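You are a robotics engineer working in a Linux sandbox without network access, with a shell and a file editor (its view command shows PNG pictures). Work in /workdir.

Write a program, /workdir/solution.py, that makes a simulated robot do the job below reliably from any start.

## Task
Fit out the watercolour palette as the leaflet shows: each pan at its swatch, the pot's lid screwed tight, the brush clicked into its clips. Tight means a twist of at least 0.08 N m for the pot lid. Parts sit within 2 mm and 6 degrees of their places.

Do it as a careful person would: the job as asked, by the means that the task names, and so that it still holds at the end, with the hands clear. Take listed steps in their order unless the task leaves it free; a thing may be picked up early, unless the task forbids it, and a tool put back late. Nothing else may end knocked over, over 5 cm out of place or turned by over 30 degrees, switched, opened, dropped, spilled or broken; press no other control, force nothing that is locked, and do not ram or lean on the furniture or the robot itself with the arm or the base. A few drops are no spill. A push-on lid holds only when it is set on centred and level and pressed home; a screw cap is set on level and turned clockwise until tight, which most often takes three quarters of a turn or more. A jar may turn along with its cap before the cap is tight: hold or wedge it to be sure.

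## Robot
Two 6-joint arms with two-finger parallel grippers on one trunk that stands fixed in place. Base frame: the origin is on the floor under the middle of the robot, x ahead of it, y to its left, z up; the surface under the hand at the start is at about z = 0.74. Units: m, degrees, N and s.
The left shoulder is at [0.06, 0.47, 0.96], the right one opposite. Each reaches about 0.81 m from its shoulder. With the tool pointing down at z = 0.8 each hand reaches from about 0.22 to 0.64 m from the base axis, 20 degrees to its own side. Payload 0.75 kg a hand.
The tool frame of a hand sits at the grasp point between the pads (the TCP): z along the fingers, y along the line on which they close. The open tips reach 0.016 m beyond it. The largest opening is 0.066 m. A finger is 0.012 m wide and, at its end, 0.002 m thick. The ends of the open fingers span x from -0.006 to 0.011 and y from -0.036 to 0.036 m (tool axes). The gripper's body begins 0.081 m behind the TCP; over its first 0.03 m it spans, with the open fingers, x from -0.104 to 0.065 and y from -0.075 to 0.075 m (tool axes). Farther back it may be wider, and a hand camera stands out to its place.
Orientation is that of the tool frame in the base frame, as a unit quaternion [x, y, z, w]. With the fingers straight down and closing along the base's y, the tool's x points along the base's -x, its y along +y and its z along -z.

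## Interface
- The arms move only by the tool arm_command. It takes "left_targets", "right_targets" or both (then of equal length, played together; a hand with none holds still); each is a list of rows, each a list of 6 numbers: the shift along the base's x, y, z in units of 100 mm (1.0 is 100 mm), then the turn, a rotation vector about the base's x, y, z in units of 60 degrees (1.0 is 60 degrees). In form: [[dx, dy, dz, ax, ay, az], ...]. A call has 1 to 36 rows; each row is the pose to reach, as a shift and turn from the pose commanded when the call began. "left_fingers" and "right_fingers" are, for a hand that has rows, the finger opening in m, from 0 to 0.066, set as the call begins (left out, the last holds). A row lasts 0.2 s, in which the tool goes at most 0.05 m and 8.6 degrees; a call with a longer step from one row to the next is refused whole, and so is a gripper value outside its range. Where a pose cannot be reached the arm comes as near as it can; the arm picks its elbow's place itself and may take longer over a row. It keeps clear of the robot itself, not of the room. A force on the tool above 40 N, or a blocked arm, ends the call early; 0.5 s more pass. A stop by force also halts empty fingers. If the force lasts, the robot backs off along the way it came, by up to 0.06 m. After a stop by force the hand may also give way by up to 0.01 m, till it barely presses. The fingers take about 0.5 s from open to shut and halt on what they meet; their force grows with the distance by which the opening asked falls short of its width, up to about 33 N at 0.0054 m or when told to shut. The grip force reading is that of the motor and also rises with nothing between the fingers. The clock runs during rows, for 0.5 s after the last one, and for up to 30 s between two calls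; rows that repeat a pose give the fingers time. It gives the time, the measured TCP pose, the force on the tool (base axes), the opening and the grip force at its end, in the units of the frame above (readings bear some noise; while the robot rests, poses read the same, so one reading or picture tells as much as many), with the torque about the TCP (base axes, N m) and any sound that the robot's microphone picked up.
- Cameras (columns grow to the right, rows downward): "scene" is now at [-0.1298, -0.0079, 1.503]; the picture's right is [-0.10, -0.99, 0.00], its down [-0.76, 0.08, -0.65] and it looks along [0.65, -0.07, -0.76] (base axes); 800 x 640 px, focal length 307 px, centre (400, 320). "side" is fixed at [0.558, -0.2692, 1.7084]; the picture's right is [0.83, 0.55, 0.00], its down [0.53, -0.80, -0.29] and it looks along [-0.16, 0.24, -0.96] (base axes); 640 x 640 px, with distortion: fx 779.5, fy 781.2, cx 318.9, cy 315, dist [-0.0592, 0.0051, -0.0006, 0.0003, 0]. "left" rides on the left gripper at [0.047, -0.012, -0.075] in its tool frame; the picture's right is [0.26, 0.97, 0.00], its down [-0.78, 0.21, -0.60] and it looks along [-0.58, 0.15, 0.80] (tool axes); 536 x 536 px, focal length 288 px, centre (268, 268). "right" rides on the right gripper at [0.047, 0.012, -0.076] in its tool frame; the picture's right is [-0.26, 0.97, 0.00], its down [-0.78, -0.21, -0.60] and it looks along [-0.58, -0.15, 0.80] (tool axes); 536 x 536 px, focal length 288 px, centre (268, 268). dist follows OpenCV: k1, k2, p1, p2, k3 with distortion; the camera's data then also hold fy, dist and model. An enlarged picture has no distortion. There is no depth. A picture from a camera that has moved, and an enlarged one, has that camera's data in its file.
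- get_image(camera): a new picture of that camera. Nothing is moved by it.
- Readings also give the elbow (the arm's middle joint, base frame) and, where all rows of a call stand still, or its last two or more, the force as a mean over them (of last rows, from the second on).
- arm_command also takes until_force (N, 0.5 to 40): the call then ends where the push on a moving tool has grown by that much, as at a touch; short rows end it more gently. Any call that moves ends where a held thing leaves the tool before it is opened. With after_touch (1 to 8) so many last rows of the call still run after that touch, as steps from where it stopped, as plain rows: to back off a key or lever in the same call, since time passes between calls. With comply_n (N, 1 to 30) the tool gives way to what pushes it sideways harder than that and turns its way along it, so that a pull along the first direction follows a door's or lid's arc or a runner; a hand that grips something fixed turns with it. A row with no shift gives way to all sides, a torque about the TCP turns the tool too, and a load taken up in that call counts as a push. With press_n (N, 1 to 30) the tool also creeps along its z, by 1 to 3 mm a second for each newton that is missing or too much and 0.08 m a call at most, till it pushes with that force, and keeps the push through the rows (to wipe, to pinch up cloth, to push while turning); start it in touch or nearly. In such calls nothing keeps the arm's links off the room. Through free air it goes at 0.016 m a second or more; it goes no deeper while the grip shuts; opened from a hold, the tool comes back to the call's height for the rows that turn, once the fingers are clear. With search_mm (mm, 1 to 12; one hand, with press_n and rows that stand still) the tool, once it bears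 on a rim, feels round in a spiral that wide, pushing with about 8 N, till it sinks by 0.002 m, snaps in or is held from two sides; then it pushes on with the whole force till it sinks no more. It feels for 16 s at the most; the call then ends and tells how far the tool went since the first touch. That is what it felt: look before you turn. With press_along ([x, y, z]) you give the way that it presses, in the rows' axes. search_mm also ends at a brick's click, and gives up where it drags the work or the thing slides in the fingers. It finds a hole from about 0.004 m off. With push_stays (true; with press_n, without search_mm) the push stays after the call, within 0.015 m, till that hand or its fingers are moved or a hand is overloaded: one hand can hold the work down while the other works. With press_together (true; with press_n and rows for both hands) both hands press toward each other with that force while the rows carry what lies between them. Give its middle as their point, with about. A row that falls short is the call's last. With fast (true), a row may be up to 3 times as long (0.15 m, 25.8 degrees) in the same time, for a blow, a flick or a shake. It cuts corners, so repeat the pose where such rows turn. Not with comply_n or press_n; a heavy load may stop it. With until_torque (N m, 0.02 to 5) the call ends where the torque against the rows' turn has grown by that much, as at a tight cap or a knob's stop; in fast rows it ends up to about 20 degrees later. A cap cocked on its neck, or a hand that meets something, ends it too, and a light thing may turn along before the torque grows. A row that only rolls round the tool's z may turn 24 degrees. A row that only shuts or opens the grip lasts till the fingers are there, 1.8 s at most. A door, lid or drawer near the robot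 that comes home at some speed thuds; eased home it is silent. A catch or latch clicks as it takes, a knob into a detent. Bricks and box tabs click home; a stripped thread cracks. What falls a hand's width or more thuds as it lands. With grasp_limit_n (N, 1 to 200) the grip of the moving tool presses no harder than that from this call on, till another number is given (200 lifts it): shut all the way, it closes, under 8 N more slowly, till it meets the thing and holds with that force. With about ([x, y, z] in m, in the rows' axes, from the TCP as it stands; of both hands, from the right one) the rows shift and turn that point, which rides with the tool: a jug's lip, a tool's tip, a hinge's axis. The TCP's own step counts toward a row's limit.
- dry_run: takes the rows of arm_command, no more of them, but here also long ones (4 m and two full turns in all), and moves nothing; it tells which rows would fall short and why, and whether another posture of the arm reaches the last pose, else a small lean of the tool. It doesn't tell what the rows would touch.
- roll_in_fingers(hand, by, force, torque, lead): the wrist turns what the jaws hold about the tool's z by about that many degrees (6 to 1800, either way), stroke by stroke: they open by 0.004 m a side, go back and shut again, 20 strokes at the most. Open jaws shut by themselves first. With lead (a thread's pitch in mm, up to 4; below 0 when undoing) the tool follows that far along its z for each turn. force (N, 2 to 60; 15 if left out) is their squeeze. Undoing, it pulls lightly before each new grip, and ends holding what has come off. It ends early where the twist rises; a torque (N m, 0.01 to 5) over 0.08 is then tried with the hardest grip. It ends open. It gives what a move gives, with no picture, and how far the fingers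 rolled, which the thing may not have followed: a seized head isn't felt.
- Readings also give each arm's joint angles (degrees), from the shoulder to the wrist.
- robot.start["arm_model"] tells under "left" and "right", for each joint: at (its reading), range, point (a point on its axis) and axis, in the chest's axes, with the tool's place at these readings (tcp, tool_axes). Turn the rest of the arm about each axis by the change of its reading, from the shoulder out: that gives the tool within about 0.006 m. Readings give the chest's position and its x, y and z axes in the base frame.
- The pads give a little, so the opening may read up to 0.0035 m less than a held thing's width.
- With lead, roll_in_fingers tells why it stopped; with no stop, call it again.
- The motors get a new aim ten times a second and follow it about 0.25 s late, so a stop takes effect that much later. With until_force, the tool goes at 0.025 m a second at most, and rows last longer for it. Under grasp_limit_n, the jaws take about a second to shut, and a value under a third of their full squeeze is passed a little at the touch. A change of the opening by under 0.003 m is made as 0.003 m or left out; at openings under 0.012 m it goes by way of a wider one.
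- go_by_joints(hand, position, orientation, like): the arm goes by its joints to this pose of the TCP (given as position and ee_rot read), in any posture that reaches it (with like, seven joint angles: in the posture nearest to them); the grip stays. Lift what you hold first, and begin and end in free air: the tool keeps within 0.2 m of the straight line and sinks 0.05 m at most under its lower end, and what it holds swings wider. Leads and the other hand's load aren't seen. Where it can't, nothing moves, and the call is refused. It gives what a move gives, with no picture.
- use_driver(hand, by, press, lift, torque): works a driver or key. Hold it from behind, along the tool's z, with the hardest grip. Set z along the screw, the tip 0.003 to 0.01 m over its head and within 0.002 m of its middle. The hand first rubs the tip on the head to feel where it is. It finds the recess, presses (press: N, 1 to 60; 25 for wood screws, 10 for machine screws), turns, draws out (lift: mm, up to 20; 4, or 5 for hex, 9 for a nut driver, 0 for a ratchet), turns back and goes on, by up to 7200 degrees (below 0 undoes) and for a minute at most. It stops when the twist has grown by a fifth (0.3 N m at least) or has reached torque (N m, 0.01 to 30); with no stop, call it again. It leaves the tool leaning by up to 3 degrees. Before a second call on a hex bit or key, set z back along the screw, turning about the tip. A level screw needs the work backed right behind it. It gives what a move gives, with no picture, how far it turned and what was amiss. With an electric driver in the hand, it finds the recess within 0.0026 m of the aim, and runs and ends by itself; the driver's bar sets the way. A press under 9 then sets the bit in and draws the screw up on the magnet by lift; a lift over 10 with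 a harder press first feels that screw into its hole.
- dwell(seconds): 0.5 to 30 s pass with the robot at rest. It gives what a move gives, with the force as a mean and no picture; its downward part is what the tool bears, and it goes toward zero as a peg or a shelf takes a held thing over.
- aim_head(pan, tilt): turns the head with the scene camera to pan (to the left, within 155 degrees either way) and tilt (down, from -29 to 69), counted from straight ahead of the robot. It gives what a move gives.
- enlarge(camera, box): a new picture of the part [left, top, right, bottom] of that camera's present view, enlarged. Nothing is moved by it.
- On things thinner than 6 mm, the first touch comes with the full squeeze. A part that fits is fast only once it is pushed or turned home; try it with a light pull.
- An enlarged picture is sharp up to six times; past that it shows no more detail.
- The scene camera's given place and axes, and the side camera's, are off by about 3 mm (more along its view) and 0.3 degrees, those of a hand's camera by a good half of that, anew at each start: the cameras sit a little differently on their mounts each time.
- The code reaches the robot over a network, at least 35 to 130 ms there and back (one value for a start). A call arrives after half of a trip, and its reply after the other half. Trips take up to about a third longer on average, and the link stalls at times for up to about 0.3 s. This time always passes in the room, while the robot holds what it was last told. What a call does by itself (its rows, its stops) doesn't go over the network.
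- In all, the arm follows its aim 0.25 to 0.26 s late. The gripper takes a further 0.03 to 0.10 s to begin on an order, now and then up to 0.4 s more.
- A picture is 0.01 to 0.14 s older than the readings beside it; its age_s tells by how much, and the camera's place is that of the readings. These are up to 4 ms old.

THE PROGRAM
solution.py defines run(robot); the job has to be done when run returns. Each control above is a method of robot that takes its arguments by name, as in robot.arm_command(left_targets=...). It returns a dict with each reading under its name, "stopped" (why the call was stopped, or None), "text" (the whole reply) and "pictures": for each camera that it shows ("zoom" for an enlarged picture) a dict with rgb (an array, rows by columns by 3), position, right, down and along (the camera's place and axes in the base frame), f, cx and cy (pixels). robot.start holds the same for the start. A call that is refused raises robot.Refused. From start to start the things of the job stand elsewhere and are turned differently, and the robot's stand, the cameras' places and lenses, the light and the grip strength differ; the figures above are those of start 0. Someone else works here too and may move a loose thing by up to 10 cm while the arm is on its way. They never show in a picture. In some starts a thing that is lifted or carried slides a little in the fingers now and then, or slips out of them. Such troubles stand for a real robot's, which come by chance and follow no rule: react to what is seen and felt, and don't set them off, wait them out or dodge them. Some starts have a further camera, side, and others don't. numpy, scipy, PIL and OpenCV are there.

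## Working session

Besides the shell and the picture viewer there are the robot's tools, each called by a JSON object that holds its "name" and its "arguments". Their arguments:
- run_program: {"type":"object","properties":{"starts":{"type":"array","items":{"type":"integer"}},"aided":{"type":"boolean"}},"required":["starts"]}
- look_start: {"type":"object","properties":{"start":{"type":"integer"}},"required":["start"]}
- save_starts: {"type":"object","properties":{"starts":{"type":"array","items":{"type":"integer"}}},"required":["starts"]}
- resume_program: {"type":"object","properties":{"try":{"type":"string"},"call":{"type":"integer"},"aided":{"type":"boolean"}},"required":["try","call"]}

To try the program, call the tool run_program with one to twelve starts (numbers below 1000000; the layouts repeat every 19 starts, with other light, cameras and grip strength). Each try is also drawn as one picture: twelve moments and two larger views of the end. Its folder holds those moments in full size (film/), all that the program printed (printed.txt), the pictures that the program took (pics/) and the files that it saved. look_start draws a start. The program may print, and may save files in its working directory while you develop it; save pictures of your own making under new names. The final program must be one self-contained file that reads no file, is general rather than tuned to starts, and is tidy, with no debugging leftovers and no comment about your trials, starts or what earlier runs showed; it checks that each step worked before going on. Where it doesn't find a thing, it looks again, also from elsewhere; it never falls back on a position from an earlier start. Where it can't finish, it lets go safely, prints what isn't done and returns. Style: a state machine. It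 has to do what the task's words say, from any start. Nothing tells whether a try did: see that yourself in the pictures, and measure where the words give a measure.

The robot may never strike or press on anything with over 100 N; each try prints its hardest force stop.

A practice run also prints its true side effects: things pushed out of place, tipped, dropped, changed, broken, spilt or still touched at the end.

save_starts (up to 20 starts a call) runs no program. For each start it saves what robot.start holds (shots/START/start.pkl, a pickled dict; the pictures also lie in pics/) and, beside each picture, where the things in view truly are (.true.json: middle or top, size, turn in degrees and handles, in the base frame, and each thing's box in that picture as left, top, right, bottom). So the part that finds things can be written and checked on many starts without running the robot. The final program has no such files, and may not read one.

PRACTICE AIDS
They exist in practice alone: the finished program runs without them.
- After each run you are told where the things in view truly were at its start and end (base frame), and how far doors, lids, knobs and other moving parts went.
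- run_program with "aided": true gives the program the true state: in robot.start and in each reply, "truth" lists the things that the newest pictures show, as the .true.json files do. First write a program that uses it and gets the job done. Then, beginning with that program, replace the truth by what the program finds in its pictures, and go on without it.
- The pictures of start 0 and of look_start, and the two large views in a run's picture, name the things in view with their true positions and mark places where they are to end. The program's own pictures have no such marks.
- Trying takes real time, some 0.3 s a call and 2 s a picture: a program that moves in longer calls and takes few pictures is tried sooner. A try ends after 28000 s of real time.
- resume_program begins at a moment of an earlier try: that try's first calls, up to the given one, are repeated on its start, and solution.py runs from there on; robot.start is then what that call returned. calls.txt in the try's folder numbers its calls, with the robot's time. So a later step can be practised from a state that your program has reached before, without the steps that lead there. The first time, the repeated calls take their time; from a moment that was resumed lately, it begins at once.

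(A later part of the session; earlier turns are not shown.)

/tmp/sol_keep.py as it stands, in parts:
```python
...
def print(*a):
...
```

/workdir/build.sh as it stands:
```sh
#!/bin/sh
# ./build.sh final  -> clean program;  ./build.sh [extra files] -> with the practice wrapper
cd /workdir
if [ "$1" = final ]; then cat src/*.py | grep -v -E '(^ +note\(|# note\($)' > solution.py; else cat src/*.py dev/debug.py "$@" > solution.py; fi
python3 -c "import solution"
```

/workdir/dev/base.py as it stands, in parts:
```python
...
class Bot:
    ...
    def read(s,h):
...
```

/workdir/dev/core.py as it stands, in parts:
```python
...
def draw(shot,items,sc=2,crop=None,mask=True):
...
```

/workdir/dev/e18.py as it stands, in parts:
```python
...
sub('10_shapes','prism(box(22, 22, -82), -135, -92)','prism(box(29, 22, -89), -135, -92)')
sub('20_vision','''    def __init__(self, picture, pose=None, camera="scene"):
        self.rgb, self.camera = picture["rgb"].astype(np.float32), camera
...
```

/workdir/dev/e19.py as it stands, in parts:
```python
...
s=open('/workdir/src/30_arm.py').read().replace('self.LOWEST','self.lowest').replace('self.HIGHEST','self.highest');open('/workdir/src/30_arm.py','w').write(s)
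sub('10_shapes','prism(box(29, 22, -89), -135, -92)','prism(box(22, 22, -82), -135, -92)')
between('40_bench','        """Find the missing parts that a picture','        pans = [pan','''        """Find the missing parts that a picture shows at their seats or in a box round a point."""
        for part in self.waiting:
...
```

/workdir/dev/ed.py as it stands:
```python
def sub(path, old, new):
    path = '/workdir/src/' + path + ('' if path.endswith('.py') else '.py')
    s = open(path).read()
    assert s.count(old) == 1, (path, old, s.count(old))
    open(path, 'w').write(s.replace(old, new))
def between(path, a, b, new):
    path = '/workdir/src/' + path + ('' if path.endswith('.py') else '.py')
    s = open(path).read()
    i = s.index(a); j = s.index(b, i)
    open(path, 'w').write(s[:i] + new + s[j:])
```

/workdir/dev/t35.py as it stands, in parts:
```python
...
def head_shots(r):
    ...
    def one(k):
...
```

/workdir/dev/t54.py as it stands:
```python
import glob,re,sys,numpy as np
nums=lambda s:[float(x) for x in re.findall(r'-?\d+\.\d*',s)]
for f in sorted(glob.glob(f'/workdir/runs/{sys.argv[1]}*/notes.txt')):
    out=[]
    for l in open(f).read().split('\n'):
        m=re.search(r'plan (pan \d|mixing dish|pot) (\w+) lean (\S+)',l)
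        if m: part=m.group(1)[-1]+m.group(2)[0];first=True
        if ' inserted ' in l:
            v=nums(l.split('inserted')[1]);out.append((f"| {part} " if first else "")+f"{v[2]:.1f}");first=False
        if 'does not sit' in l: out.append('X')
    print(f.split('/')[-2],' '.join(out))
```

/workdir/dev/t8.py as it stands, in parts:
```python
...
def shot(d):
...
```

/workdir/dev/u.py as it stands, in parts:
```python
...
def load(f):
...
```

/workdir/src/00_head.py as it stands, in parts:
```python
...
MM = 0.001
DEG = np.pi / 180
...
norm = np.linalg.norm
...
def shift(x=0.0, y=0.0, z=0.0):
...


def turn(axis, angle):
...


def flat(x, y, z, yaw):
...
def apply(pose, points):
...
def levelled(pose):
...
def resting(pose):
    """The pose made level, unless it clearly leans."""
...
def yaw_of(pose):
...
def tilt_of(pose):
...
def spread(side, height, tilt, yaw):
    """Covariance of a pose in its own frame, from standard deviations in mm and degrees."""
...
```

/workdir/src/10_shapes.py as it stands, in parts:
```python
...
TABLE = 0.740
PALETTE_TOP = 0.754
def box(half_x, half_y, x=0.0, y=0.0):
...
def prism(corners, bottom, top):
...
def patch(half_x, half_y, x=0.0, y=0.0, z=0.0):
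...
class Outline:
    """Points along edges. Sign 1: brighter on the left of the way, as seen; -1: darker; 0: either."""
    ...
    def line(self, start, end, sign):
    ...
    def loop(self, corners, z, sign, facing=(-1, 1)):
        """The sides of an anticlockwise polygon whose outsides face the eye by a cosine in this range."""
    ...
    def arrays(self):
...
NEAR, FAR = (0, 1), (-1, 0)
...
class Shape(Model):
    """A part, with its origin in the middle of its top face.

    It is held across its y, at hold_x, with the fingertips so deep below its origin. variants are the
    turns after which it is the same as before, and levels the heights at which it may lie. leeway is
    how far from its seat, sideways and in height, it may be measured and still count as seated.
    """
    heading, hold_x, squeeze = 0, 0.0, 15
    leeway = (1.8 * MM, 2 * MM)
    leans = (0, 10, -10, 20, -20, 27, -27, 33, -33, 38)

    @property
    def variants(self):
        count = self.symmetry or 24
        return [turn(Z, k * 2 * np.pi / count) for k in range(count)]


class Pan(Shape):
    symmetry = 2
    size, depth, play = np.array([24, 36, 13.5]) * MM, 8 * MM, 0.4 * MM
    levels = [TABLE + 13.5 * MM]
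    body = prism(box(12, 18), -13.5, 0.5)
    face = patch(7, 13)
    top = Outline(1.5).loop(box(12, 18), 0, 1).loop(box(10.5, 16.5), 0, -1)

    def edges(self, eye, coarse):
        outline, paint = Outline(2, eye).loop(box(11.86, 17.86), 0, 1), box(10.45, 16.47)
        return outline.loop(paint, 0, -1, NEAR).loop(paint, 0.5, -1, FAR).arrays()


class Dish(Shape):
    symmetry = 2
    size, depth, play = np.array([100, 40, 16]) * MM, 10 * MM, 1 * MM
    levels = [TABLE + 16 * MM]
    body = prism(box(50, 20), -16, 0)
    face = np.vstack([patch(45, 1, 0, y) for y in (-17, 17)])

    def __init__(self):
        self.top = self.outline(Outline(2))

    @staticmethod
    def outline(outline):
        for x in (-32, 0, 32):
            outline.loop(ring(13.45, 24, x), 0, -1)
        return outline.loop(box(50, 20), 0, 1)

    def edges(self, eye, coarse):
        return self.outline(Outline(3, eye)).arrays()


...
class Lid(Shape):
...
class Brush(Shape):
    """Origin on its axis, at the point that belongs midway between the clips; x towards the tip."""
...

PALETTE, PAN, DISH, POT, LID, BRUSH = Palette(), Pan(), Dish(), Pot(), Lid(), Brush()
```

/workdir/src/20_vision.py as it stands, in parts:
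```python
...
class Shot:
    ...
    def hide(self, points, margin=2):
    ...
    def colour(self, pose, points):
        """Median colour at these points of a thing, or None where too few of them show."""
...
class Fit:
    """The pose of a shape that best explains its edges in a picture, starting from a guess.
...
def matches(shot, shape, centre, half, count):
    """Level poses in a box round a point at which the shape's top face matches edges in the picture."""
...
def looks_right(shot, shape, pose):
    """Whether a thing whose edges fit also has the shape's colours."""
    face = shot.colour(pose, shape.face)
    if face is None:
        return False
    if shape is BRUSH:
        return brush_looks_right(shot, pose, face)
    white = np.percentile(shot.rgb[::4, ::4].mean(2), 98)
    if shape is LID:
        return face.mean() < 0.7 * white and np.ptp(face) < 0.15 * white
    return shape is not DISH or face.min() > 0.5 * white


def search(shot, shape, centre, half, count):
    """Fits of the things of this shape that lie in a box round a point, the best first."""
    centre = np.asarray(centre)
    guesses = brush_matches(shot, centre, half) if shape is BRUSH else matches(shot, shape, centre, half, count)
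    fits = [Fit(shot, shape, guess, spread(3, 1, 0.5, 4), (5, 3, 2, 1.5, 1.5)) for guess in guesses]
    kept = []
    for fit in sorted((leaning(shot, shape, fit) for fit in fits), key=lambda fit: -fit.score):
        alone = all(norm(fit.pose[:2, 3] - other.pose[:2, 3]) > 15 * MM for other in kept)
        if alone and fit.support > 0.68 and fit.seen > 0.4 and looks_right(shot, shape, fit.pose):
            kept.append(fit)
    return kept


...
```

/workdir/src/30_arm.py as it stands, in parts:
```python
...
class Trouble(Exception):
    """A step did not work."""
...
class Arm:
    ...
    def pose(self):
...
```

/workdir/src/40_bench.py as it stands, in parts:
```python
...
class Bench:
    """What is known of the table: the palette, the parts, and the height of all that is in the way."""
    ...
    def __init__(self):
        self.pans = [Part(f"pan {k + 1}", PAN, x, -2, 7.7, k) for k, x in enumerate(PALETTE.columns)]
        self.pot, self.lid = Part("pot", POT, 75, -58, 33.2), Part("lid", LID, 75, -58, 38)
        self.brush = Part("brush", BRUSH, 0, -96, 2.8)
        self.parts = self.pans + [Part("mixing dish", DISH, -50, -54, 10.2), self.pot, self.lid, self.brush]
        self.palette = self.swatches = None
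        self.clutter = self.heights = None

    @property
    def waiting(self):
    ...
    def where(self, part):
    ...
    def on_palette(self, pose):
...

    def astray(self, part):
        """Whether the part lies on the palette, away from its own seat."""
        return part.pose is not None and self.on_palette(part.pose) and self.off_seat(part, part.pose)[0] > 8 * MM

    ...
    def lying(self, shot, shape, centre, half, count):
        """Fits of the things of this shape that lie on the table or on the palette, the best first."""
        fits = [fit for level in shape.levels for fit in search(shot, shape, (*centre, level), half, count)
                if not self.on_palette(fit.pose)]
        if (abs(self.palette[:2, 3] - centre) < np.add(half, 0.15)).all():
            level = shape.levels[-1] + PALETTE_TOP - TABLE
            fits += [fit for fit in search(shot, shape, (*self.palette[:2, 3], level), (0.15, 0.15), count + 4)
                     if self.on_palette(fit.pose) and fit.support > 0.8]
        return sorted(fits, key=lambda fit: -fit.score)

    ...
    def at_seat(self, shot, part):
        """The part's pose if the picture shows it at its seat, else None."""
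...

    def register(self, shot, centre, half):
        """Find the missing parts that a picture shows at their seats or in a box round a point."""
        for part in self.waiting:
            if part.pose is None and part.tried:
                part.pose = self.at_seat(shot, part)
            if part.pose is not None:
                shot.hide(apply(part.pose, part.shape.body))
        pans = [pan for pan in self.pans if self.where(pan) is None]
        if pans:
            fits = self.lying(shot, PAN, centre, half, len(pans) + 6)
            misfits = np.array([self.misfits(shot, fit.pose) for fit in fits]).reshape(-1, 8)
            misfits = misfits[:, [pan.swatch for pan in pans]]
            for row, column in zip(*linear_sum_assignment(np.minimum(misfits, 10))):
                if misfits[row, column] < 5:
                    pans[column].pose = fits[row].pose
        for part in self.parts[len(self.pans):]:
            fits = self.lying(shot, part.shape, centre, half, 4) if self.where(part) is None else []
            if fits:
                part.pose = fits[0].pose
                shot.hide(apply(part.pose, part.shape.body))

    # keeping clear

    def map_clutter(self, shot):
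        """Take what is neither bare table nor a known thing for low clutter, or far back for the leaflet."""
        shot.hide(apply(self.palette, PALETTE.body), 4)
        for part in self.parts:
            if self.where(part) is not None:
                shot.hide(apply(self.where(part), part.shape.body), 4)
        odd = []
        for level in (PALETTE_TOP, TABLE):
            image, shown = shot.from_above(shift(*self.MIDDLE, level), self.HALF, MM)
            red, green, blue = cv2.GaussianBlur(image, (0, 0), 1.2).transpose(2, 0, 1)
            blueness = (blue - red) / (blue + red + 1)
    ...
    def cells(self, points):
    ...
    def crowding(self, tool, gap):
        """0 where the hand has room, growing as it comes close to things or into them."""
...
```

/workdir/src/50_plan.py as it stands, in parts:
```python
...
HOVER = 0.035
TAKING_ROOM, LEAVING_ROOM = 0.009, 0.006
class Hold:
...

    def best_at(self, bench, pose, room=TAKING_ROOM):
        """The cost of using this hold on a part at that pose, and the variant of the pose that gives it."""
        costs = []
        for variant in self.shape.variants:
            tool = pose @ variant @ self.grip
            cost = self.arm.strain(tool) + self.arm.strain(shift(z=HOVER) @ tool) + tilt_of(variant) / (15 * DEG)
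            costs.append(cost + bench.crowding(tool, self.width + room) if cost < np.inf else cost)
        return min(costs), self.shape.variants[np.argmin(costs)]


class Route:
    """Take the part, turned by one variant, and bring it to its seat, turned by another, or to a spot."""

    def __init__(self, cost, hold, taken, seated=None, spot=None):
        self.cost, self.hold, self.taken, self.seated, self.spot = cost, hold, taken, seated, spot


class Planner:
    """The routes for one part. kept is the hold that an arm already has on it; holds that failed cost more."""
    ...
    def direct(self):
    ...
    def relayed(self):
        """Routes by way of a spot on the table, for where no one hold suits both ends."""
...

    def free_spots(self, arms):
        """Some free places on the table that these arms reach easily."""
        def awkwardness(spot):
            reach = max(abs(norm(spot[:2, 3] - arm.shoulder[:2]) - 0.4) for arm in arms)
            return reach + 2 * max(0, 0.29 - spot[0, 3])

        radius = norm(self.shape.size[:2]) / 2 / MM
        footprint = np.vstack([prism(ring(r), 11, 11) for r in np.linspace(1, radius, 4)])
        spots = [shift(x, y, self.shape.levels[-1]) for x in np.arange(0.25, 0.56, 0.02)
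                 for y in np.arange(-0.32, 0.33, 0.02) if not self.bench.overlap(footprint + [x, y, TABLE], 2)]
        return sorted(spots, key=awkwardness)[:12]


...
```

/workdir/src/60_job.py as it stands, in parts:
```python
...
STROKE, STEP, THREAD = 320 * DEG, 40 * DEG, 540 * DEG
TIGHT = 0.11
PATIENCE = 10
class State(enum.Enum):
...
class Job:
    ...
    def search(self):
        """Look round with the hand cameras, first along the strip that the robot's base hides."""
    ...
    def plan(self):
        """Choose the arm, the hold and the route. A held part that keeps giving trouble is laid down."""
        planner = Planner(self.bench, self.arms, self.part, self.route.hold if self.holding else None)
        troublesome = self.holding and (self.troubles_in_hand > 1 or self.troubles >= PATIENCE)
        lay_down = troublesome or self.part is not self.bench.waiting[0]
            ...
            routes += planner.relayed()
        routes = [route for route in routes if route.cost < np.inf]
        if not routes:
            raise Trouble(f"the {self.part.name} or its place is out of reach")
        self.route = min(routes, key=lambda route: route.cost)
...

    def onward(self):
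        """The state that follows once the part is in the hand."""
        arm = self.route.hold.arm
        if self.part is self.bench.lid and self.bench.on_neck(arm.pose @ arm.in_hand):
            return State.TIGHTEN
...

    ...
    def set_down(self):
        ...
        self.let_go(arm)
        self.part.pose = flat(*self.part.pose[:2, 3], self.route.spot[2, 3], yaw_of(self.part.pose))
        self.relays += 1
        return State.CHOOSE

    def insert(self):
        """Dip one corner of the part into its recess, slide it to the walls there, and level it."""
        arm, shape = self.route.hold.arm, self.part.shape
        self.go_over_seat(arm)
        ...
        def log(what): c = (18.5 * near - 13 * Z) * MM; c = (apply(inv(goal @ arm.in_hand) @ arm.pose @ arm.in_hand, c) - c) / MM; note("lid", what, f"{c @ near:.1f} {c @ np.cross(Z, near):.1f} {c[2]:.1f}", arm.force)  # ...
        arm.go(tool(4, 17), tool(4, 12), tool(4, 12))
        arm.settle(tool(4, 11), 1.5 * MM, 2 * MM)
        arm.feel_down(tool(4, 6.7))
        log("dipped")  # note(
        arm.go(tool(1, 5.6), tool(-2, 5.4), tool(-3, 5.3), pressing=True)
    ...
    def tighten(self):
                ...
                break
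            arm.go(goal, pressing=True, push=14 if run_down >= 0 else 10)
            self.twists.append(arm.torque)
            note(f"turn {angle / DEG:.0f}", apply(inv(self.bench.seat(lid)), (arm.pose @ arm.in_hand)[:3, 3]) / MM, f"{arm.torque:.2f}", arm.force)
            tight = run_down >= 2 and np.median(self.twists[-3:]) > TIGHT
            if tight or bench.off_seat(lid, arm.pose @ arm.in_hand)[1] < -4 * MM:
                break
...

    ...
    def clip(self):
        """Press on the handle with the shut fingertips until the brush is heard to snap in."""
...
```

```bash
cd /workdir/dev && ls ../runs/034_start100; cat > t57.py <<'E'
import glob,re,sys,numpy as np
for f in sorted(glob.glob(f'/workdir/runs/{sys.argv[1]}*/notes.txt')):
    t=[l for l in open(f).read().split('\n') if ' turn ' in l]
    tq=[float(l.split(']')[-1].split()[0]) for l in t];z=[float(l.split('[')[2].split(']')[0].split()[-1]) for l in t]
    print(f.split('/')[-2],' '.join(f"{x*100:.0f}" for x in tq),'| z',f"{z[0]:.1f} {z[-1]:.1f}" if z else '')
E
python3 t57.py 034; python3 t54.py 034
```

```text
calls.txt
film
film.png
log.pkl
notes.txt
pics
printed.txt
solution.py
034_start100 3 3 4 2 5 4 4 -2 1 2 2 2 10 29 22 21 | z 3.4 -1.2
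034_start101 -1 6 0 7 7 1 0 -8 2 0 6 7 -5 11 13 9 10 7 23 15 | z 2.6 -2.8
034_start102 5 11 5 13 5 9 6 9 8 6 0 10 6 27 19 18 | z 2.7 -1.9
034_start103 1 6 1 6 3 2 -1 1 3 1 7 3 1 20 19 15 | z 3.1 -2.8
034_start104 -4 2 3 7 7 -2 -6 -7 5 6 1 7 -4 10 22 20 | z 3.3 -2.9
034_start105 1 1 7 2 3 4 -3 4 3 7 10 1 3 25 19 20 | z 3.0 -1.2
034_start106 2 8 5 6 2 11 -1 0 -1 3 6 2 2 17 21 14 | z 2.2 -2.5
034_start107 10 7 8 6 5 4 8 8 12 5 6 8 1 16 19 20 | z 2.7 -1.5
034_start108 6 6 7 10 6 6 2 0 2 1 0 3 2 23 25 23 | z 2.9 -1.8
034_start109 10 9 5 3 10 8 6 3 5 10 1 6 8 23 25 18 | z 2.9 -1.3
034_start110 -2 -3 3 10 2 -3 1 -2 5 -2 2 5 -2 20 15 19 | z 3.0 -2.0
034_start111 4 6 8 4 11 4 4 6 9 6 6 9 8 21 23 29 | z 3.0 -1.0
034_start100 | 1l 1.9 | 2l 1.0 | 3l 1.2 | 4r 1.7 | 5r 1.2 | 6r 0.2 | 7r 0.5 | 8r 0.4 | hr 2.6 | tr 0.2
034_start101 | 1l 1.2 | 2l 0.3 | 3l 2.8 | 4r 0.2 | 5l 2.2 | 6l 0.9 | 7r -0.1 | 8r 0.7 | hr 1.1 | tr 0.3
034_start102 | 1l 2.0 | 2l 1.3 | 3l 0.6 | 4r 0.9 | 5l 1.1 | 6l 1.5 | 7l 0.2 | 8r 2.7 | hr 0.3 | tr 0.5
034_start103 | 1r 2.3 | 2r 1.8 | 3r 1.3 | 4r 1.5 | 5r 0.7 | 6r 0.7 | 7r 0.8 | 8l 0.9 | hr 1.1 | tr 1.0
034_start104 | 1l 0.4 | 2l 2.3 | 3l 1.2 | 4l 2.2 | 5l 2.3 | 6l 0.9 | 7l 1.3 | 8r -0.0 | hr 1.2 | tr 0.9
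034_start105 | 1l 1.2 | 2l 1.7 | 3l 0.4 | 4r 0.5 | 5r 0.2 | 6r 0.3 | 7r 1.1 | 8r -0.1 | hr 1.1 | tr -0.0
034_start106 | 1r 3.1 | 2r 1.7 | 3r 0.2 | 4r 1.1 | 5r 1.1 | 6r 2.3 X | 6r 0.9 | 7r 0.5 | 8r 0.6 | hr 1.0 | tr 0.5
034_start107 | 1l 1.6 | 2l 1.4 | 3l 1.2 | 4l 2.0 | 5l 0.7 | 6l 1.9 | 7l 1.4 | 8l 4.2 5.0 X | 8r 0.0 | hr 1.0 | tr 0.3
034_start108 | 1l 1.5 | 2l 0.8 | 3l 1.5 | 4l 3.7 0.9 | 5r 0.3 | 6r 1.7 | 7r 2.2 | 8r 1.4 | hr 1.5 | tr 0.3
034_start109 | 1l 2.7 | 2l 0.4 | 3l 0.2 | 4l 0.7 | 5l 4.0 0.3 | 6l 0.8 | 7r 1.0 | 8r 0.6 | hr 0.9 | tr 0.5
034_start110 | 1l 0.2 | 2r 0.8 | 3l 0.5 | 4l 3.5 1.6 | 5l 0.6 | 6r 1.0 | 7r 1.0 | 8r -0.4 | hr 0.8 | tr 0.2
034_start111 | 1r -0.1 | 2r 1.0 | 3r 3.8 3.0 | 4r 1.7 | 5r 0.8 | 6r -0.3 | 7l 0.7 | 8r 2.2 | hr 1.0 | tr 1.1
```

View /workdir/runs/034_start106/film.png

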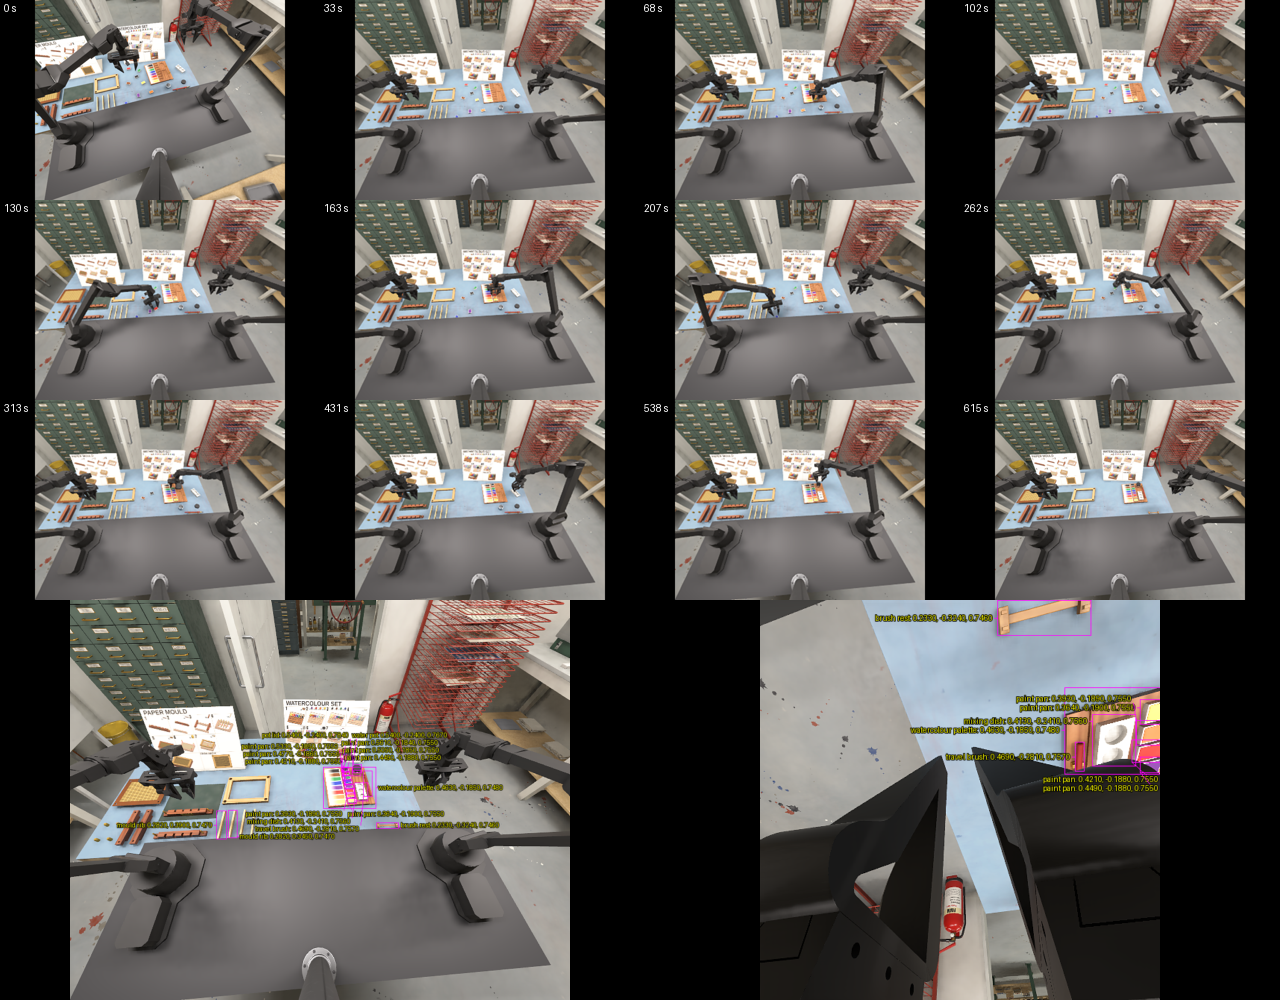

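```bash
cd /workdir && cp -r src src_bak_034 && cat > dev/e20.py <<'E'
from ed import *
sub('10_shapes','''class Dish(Shape):''','''class OverturnedPan(Shape):
    """A pan on its paint, or on its side with the paint towards x. rolls about y tip it onto the next face."""
    symmetry = 2
    leans = (0, 20, -20, 30, -30, 38, -38, 44)

    def __init__(self, width, height, rolls):
        self.size, self.depth, self.rolls = np.array([width, 36, height]) * MM, (height / 2 + 3) * MM, rolls
        self.levels = [TABLE + height * MM]
        self.corners = box(width / 2 - 0.14, 17.86)
        self.body, self.face = prism(self.corners, -height, 0), patch(width / 2 - 2, 14)
        self.top = Outline(1.5).loop(self.corners, 0, 1)

    def edges(self, eye, coarse):
        outline = Outline(2, eye).loop(self.corners, 0, 1, FAR).loop(self.corners, 0, 0, NEAR)
        outline.loop(self.corners, -self.size[2] / MM, 0, (0.15, 1))
        if self is PAN_ON_SIDE and eye[0] > 0.15 * norm(eye):
            paint = np.c_[np.full(4, 6.75), box(16.47, 10.45, 0, -12)]
            for start, end in zip(paint, np.roll(paint, -1, 0)):
                outline.line(start, end, -1)
        return outline.arrays()


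class Dish(Shape):''')
sub('10_shapes','''Lid(), Brush()
''','''Lid(), Brush()
OVERTURNED = PAN_ON_SIDE, PAN_ON_PAINT = OverturnedPan(13.5, 24, (-60,)), OverturnedPan(24, 13.5, (-76, 76))
''')
sub('20_vision','''    return shape is not DISH or face.min() > 0.5 * white''','''    return shape not in (DISH, *OVERTURNED) or face.min() > 0.5 * white''')
sub('20_vision','''    fits = [Fit(shot, shape, guess, spread(3, 1, 0.5, 4)''','''    guesses += [guess @ turn(Z, np.pi) for guess in guesses if shape is PAN_ON_SIDE]
    fits = [Fit(shot, shape, guess, spread(3, 1, 0.5, 4)''')
between('40_bench','    def register(self','    # keeping clear','''    def register(self, shot, centre, half):
        """Find the missing parts that a picture shows at their seats or in a box round a point."""
        for part in self.waiting:
            if part.pose is None and part.tried:
                part.shape = PAN if part in self.pans else part.shape
                part.pose = self.at_seat(shot, part)
            if part.pose is not None:
                shot.hide(apply(part.pose, part.shape.body))
        self.match_pans(shot, centre, half)
        for part in self.waiting:
            if part.pose is None:
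                shapes = [part.shape] if part not in self.pans else OVERTURNED if part.tried else []
                self.find(shot, part, shapes, centre, half)

    def match_pans(self, shot, centre, half):
        """Give each missing pan the one in the picture that has its swatch's colour."""
        pans = [pan for pan in self.pans if self.where(pan) is None]
        fits = self.lying(shot, PAN, centre, half, len(pans) + 6) if pans else []
        misfits = np.array([self.misfits(shot, fit.pose) for fit in fits]).reshape(-1, 8)
        misfits = misfits[:, [pan.swatch for pan in pans]]
        for row, column in zip(*linear_sum_assignment(np.minimum(misfits, 10))):
            if misfits[row, column] < 5:
                pans[column].pose = fits[row].pose

    def find(self, shot, part, shapes, centre, half):
        """Take the best fit of any of these shapes for the part."""
        found = [(fit, shape) for shape in shapes for fit in self.lying(shot, shape, centre, half, shape.rivals)]
        if found:
            fit, part.shape = max(found, key=lambda pair: pair[0].score)
            part.pose = fit.pose
            shot.hide(apply(part.pose, part.shape.body))

''')
sub('10_shapes','''    heading, hold_x, squeeze = 0, 0.0, 15
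''','''    heading, hold_x, squeeze, rivals = 0, 0.0, 15, 4
''')
sub('10_shapes','''    symmetry = 2
    leans = (0, 20''','''    symmetry, rivals = 2, 20
    leans = (0, 20''')
sub('10_shapes','''count as seated.
''','''count as seated.
    rivals is how many places in a picture are worth a closer look when it is sought.
''')
between('50_plan','    def best_at(','class Route','''    def cost_at(self, bench, pose, room=TAKING_ROOM):
        """The cost of using this hold on a part at that pose."""
        tool = pose @ self.grip
        strain = self.arm.strain(tool) + self.arm.strain(shift(z=HOVER) @ tool)
        return strain + bench.crowding(tool, self.width + room) if strain < np.inf else strain

    def best_at(self, bench, pose, room=TAKING_ROOM):
        """The least cost among the variants of a pose, and the variant that gives it."""
        variants = self.shape.variants
        costs = [self.cost_at(bench, pose @ variant, room) + tilt_of(variant) / (15 * DEG) for variant in variants]
        return min(costs), variants[np.argmin(costs)]


''')
sub('50_plan','''    def free_spots(''','''    def rolled(self, pose):
        """Routes that tip an overturned pan onto its next face, or else lay it where that is easy."""
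        routes = []
        spots = {arm: self.free_spots([arm]) for arm in {hold.arm for hold in self.takes}}
        for hold, taken in itertools.product(self.takes, self.shape.variants):
            taking = hold.cost + hold.cost_at(self.bench, resting(pose) @ taken)
            ends = itertools.product(spots[hold.arm] if taking < np.inf else [], (1, -1), (0, *self.shape.rolls))
            for spot, side, roll in ends:
                x, y, _ = side * (spot[:3, 3] - hold.arm.shoulder)
                end = turn(Z, np.arctan2(-x, y)) @ turn(Y, roll * DEG) @ taken
                end = shift(*spot[:2, 3], TABLE - apply(end, self.shape.body)[:, 2].min()) @ end
                routes.append(Route(taking + hold.cost_at(self.bench, end) + 12 * (roll == 0), hold, taken, spot=end))
        return routes

    def free_spots(''')
between('60_job','        planner = Planner(','        routes = [route for route in routes if route.cost < np.inf]','''        part, bench = self.part, self.bench
        planner = Planner(bench, self.arms, part, self.route.hold if self.holding else None)
        troublesome = self.holding and (self.troubles_in_hand > 1 or self.troubles >= PATIENCE)
        if part.shape in OVERTURNED and not self.holding:
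            routes = planner.rolled(part.pose) if self.relays < PATIENCE else []
        elif troublesome or part.shape in OVERTURNED or part is not bench.waiting[0]:
            routes = planner.relayed()
        else:
            routes = planner.direct()
            if self.relays < 3 and part is not bench.brush and all(route.cost > 4 for route in routes):
                routes += planner.relayed()
''')
sub('60_job','''raise Trouble(f"the {self.part.name} or its place is out of reach")''','''raise Trouble(f"there is no way to bring the {part.name} to its place")''')
sub('60_job','''        self.part.pose = flat(*self.part.pose[:2, 3], self.route.spot[2, 3], yaw_of(self.part.pose))
        self.relays += 1
        return State.CHOOSE''','''        self.relays += 1
        if part.shape in OVERTURNED:
            part.pose = None
            return State.SURVEY
        part.pose = flat(*part.pose[:2, 3], self.route.spot[2, 3], yaw_of(part.pose))
        return State.CHOOSE''')
sub('60_job','''        arm = self.route.hold.arm
        goal = self.route.spot @''','''        """Put the part on a free spot of the table; a pan that tips over there has to be found anew."""
        arm, part = self.route.hold.arm, self.part
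        goal = self.route.spot @''')
sub('60_job','TIGHT = 0.11','TIGHT = 0.10')
sub('60_job','push=14 if run_down >= 0 else 10)','push=np.clip(12 + run_down, 14, 18) if run_down >= 0 else 10)')
sub('60_job','''            tight = run_down >= 2 and np.median(self.twists[-3:]) > TIGHT
''','''            running = np.clip(np.median(self.twists[:8]), 0, 0.08)
            tight = run_down >= 2 and np.median(self.twists[-3:]) > running + TIGHT
''')
E
cd dev && python3 e20.py && cd .. && ./build.sh && cd dev && cat > t58.py <<'E'
from t35 import *
import re
ims=[]
for s in (40,20,34,41,46,23,35,26):
    r=f'/workdir/runs/033_start{s}';n,one=head_shots(r);L=pickle.load(open(r+'/log.pkl','rb'))
    en=[e['n'] for e in L['calls'] if e['name']=='enlarge'][1::2]
    for l in L['notes']:
        m=re.match(r'\[(\d+)\] DROP (pan.*?) \[',l)
        if not m: continue
        c=int(m.group(1));k=next(i for i,x in enumerate(en) if x>c);sh=one(k)
        b=Bench();b.palette=levelled(search(sh,PALETTE,(0.44,-0.06,PALETTE_TOP),(.25,.4),3)[0].pose);t=time.time()
        found=[(f,shape) for shape in OVERTURNED for f in b.lying(sh,shape,b.MIDDLE,(.26,.48),20)];found.sort(key=lambda p:-p[0].score)
        print(s,m.group(2),round(time.time()-t),[("side" if x is PAN_ON_SIDE else "back",f"{f.support:.2f}/{f.seen:.2f}",(f.pose[:3,3]*1e3).round().tolist(),round(tilt_of(f.pose)/DEG)) for f,x in found[:4]])
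        if found: ims.append(draw(sh,[(found[0][1],found[0][0].pose)],3,150))
ims+=[ims[0]*0]*(-len(ims)%5)
cv2.imwrite('/workdir/v/a.png',np.vstack([np.hstack(ims[i:i+5]) for i in range(0,len(ims),5)]))
E
python3 t58.py
```

```text
40 pan 5 6 []
40 pan 7 6 []
20 pan 6 7 [('back', '0.86/1.00', [676.0, -159.0, 750.0], 14), ('side', '0.83/1.00', [667.0, 52.0, 764.0], 1)]
20 pan 8 6 [('side', '0.97/1.00', [413.0, -135.0, 772.0], 12), ('side', '0.90/1.00', [667.0, 51.0, 764.0], 1), ('back', '0.86/1.00', [676.0, -159.0, 750.0], 14)]
34 pan 4 6 [('side', '0.88/1.00', [665.0, 52.0, 764.0], 1)]
34 pan 7 6 [('side', '0.91/1.00', [665.0, 52.0, 764.0], 1)]
41 pan 4 6 [('back', '0.98/1.00', [267.0, -27.0, 753.0], 1), ('side', '0.91/1.00', [663.0, -7.0, 764.0], 1)]
46 pan 4 6 [('side', '0.96/1.00', [351.0, -111.0, 778.0], 1)]
23 pan 5 6 [('side', '0.89/1.00', [672.0, -19.0, 764.0], 1)]
23 pan 6 6 [('side', '0.88/1.00', [672.0, -17.0, 764.0], 1), ('back', '0.85/1.00', [338.0, -78.0, 754.0], 0)]
35 pan 4 8 [('side', '0.84/1.00', [668.0, 195.0, 764.0], 1)]
35 pan 5 6 [('side', '0.84/1.00', [668.0, 195.0, 764.0], 1)]
26 pan 5 6 [('side', '0.84/1.00', [660.0, 169.0, 764.0], 1), ('back', '0.74/0.86', [242.0, 420.0, 754.0], 1)]
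26 pan 7 6 [('back', '0.86/1.00', [341.0, 118.0, 751.0], 14), ('side', '0.86/1.00', [660.0, 169.0, 764.0], 1), ('back', '0.69/0.86', [242.0, 420.0, 753.0], 1)]
```

View /workdir/v/a.png

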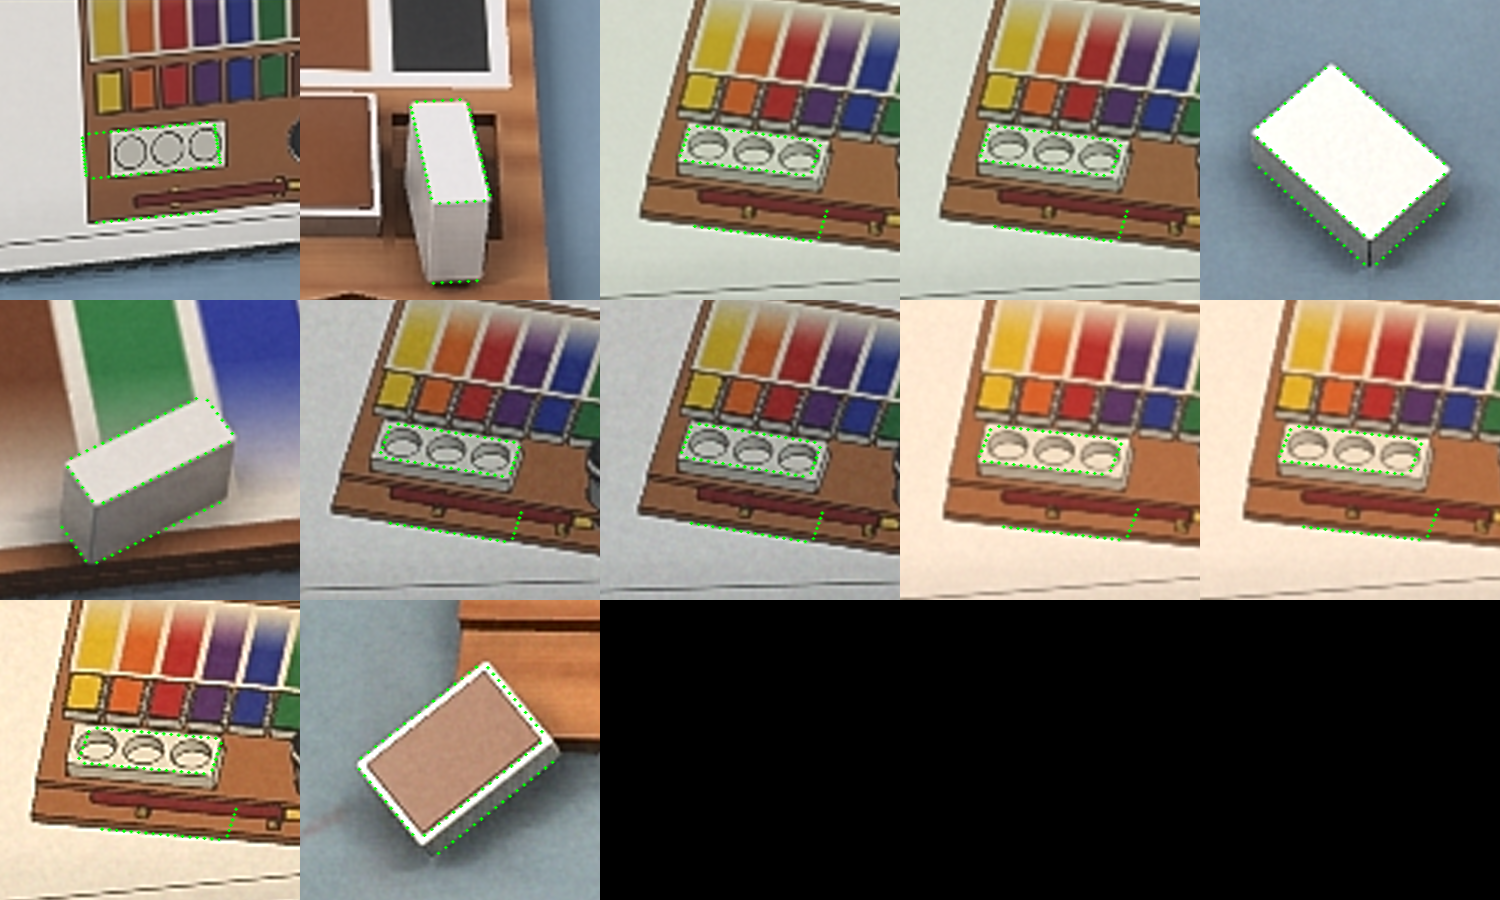

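```bash
cd /workdir/dev && cat > t59.py <<'E'
from t35 import *
ims=[]
for s,c,p in ((34,194,(.38,.003,.7675)),(23,200,(.338,-.078,.7535))):
    r=f'/workdir/runs/033_start{s}';n,one=head_shots(r);L=pickle.load(open(r+'/log.pkl','rb'))
    en=[e['n'] for e in L['calls'] if e['name']=='enlarge'][1::2];sh=one(next(i for i,x in enumerate(en) if x>c))
    b=Bench();b.palette=levelled(search(sh,PALETTE,(0.44,-0.06,PALETTE_TOP),(.25,.4),3)[0].pose)
    gs=matches(sh,PAN_ON_PAINT,np.array([*b.palette[:2,3],p[2]]),(.15,.15),60)
    for k,g in enumerate(gs):
        if norm(g[:2,3]-p[:2])<.015:
            f=Fit(sh,PAN_ON_PAINT,g,spread(3,1,.5,4),(5,3,2,1.5,1.5));free=Fit(sh,PAN_ON_PAINT,f.pose,spread(6,6,12,6),(8,5,3,2,1.5,1.5))
            print(s,k,g[:3,3],f.support,free.support,tilt_of(free.pose)/DEG,sh.colour(g,PAN_ON_PAINT.face));ims+=[draw(sh,[(PAN_ON_PAINT,x)],3,120) for x in(g,f.pose,free.pose)]
cv2.imwrite('/workdir/v/a.png',np.vstack([np.hstack(ims[i:i+6]+[ims[0]*0]*(6-len(ims[i:i+6]))) for i in range(0,len(ims),6)]))
E
python3 t59.py
```

```text
23 0 [ 0.34 -0.08  0.75] 0.8493150684931506 0.8493150684931506 0.7676580882407457 [225.17 229.68 231.63]
```

View /workdir/v/a.png

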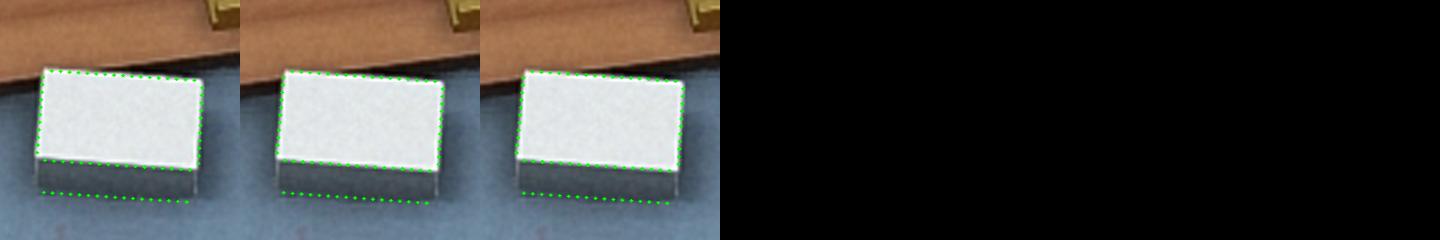

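```bash
cd /workdir/dev && cat > e21.py <<'E'
from ed import *
sub('10_shapes','''        outline.loop(self.corners, -self.size[2] / MM, 0, (0.15, 1))
''','''        outline.spacing = 6
        outline.loop(self.corners, -self.size[2] / MM, 0, (0.15, 1))
''')
sub('20_vision','''    return shape not in (DISH, *OVERTURNED) or face.min() > 0.5 * white''','''    if shape in OVERTURNED:
        return face.min() > 0.5 * white and np.ptp(face) < 0.22 * white
    return shape is not DISH or face.min() > 0.5 * white''')
sub('40_bench','''        self.clutter = self.heights = None
''','''        self.clutter = np.full(np.add(self.cells(self.MIDDLE + self.HALF), 1), TABLE, np.float32)
        self.heights = None
''')
sub('40_bench','''                if not self.on_palette(fit.pose)]
''','''                if not self.on_palette(fit.pose) and not self.on_leaflet(fit.pose)]
''')
sub('40_bench','''    def astray(''','''    def on_leaflet(self, pose):
        return self.clutter[self.cells(pose[:3, 3])] > TABLE + 0.03

    def astray(''')
E
python3 e21.py; sed -i 's/;t=time.time()/;b.map_clutter(one(0));t=time.time()/' t58.py; python3 t58.py; python3 - <<'E'
from t35 import *
r='/workdir/runs/033_start34';n,one=head_shots(r);L=pickle.load(open(r+'/log.pkl','rb'))
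en=[e['n'] for e in L['calls'] if e['name']=='enlarge'][1::2];sh=one(next(i for i,x in enumerate(en) if x>194))
b=Bench();b.palette=levelled(search(sh,PALETTE,(0.44,-0.06,PALETTE_TOP),(.25,.4),3)[0].pose);ims=[]
for k,g in enumerate(matches(sh,PAN_ON_PAINT,np.array([*b.palette[:2,3],.7675]),(.15,.15),100)):
    if looks_right(sh,PAN_ON_PAINT,g):
        f=Fit(sh,PAN_ON_PAINT,g,spread(3,1,.5,4),(5,3,2,1.5,1.5));free=Fit(sh,PAN_ON_PAINT,f.pose,spread(6,6,12,6),(8,5,3,2,1.5,1.5))
        print(k,g[:3,3]*1e3,yaw_of(g)/DEG,f.support,free.support,tilt_of(free.pose)/DEG)
print([t for e in L['calls'][194:204] for t in e['res'].get('truth',[]) if t['name']=='paint pan' and t['tilt']>20][:1])
E
```

```text
40 pan 5 6 [('side', '0.69/1.00', [629.0, -220.0, 764.0], 1), ('side', '0.69/1.00', [632.0, -177.0, 764.0], 1)]
40 pan 7 6 [('side', '0.69/1.00', [630.0, -207.0, 764.0], 1), ('side', '0.69/1.00', [632.0, -180.0, 764.0], 1)]
20 pan 6 6 [('side', '0.69/1.00', [630.0, -180.0, 764.0], 0), ('side', '0.69/1.00', [629.0, -165.0, 764.0], 0), ('side', '0.69/1.00', [631.0, -195.0, 764.0], 0)]
20 pan 8 6 [('side', '0.94/1.00', [410.0, -134.0, 776.0], 13), ('side', '0.71/1.00', [629.0, -165.0, 764.0], 0), ('side', '0.71/1.00', [631.0, -195.0, 764.0], 0)]
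34 pan 4 7 [('side', '0.71/1.00', [615.0, -177.0, 764.0], 0), ('side', '0.69/1.00', [614.0, -156.0, 764.0], 0)]
34 pan 7 6 [('back', '0.98/1.00', [390.0, -41.0, 766.0], 11), ('side', '0.71/1.00', [615.0, -177.0, 764.0], 0), ('side', '0.69/1.00', [614.0, -158.0, 764.0], 0)]
41 pan 4 6 [('back', '1.00/1.00', [267.0, -27.0, 753.0], 0), ('side', '0.71/1.00', [599.0, -246.0, 764.0], 0)]
46 pan 4 6 [('side', '0.96/1.00', [351.0, -111.0, 778.0], 0), ('side', '0.69/1.00', [602.0, 424.0, 764.0], 0), ('side', '0.69/1.00', [595.0, -264.0, 764.0], 0), ('side', '0.69/1.00', [595.0, -241.0, 764.0], 0)]
23 pan 5 6 []
23 pan 6 7 [('back', '0.93/1.00', [338.0, -78.0, 753.0], 0), ('side', '0.69/1.00', [612.0, -217.0, 764.0], 0)]
35 pan 4 6 [('side', '0.71/1.00', [620.0, -20.0, 764.0], 1), ('side', '0.69/1.00', [621.0, -45.0, 764.0], 1)]
35 pan 5 6 [('side', '0.71/1.00', [620.0, -30.0, 764.0], 0), ('side', '0.69/1.00', [621.0, -53.0, 764.0], 1)]
26 pan 5 6 [('side', '0.71/1.00', [621.0, -75.0, 764.0], 0), ('side', '0.71/1.00', [619.0, -41.0, 764.0], 0), ('back', '0.70/0.95', [242.0, 420.0, 754.0], 0)]
26 pan 7 6 [('side', '0.71/1.00', [621.0, -74.0, 764.0], 0), ('side', '0.71/1.00', [619.0, -41.0, 764.0], 0), ('side', '0.71/1.00', [620.0, -57.0, 764.0], 0)]
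6 [388.84 -41.18 767.5 ] 121.6831593478533 0.6875 0.984375 11.289112490395434
16 [ 513.84 -184.18  767.5 ] 94.02789585970483 0.5 0.484375 6.959702408904281
18 [ 511.84 -157.18  767.5 ] 94.02789585970483 0.453125 0.484375 13.794505642453995
19 [ 510.84 -129.18  767.5 ] 94.02789585970483 0.484375 0.5254237288135594 1.2282176875051927
20 [ 508.84 -102.18  767.5 ] 94.02789585970483 0.5423728813559322 0.5254237288135594 2.6621574499235368
24 [507.84 -74.18 767.5 ] 94.02789585970483 0.4576271186440678 0.5254237288135594 4.857552840436659
34 [501.84 -75.18 767.5 ] 94.02789585970483 0.3220338983050847 0.5084745762711864 5.388982458492311
[{'name': 'paint pan', 'centre': [0.391, -0.04, 0.758], 'size': [0.024, 0.036, 0.014], 'yaw': 119.0, 'tilt': 169, 'foot_top_z': [0.748, 0.769]}]
```

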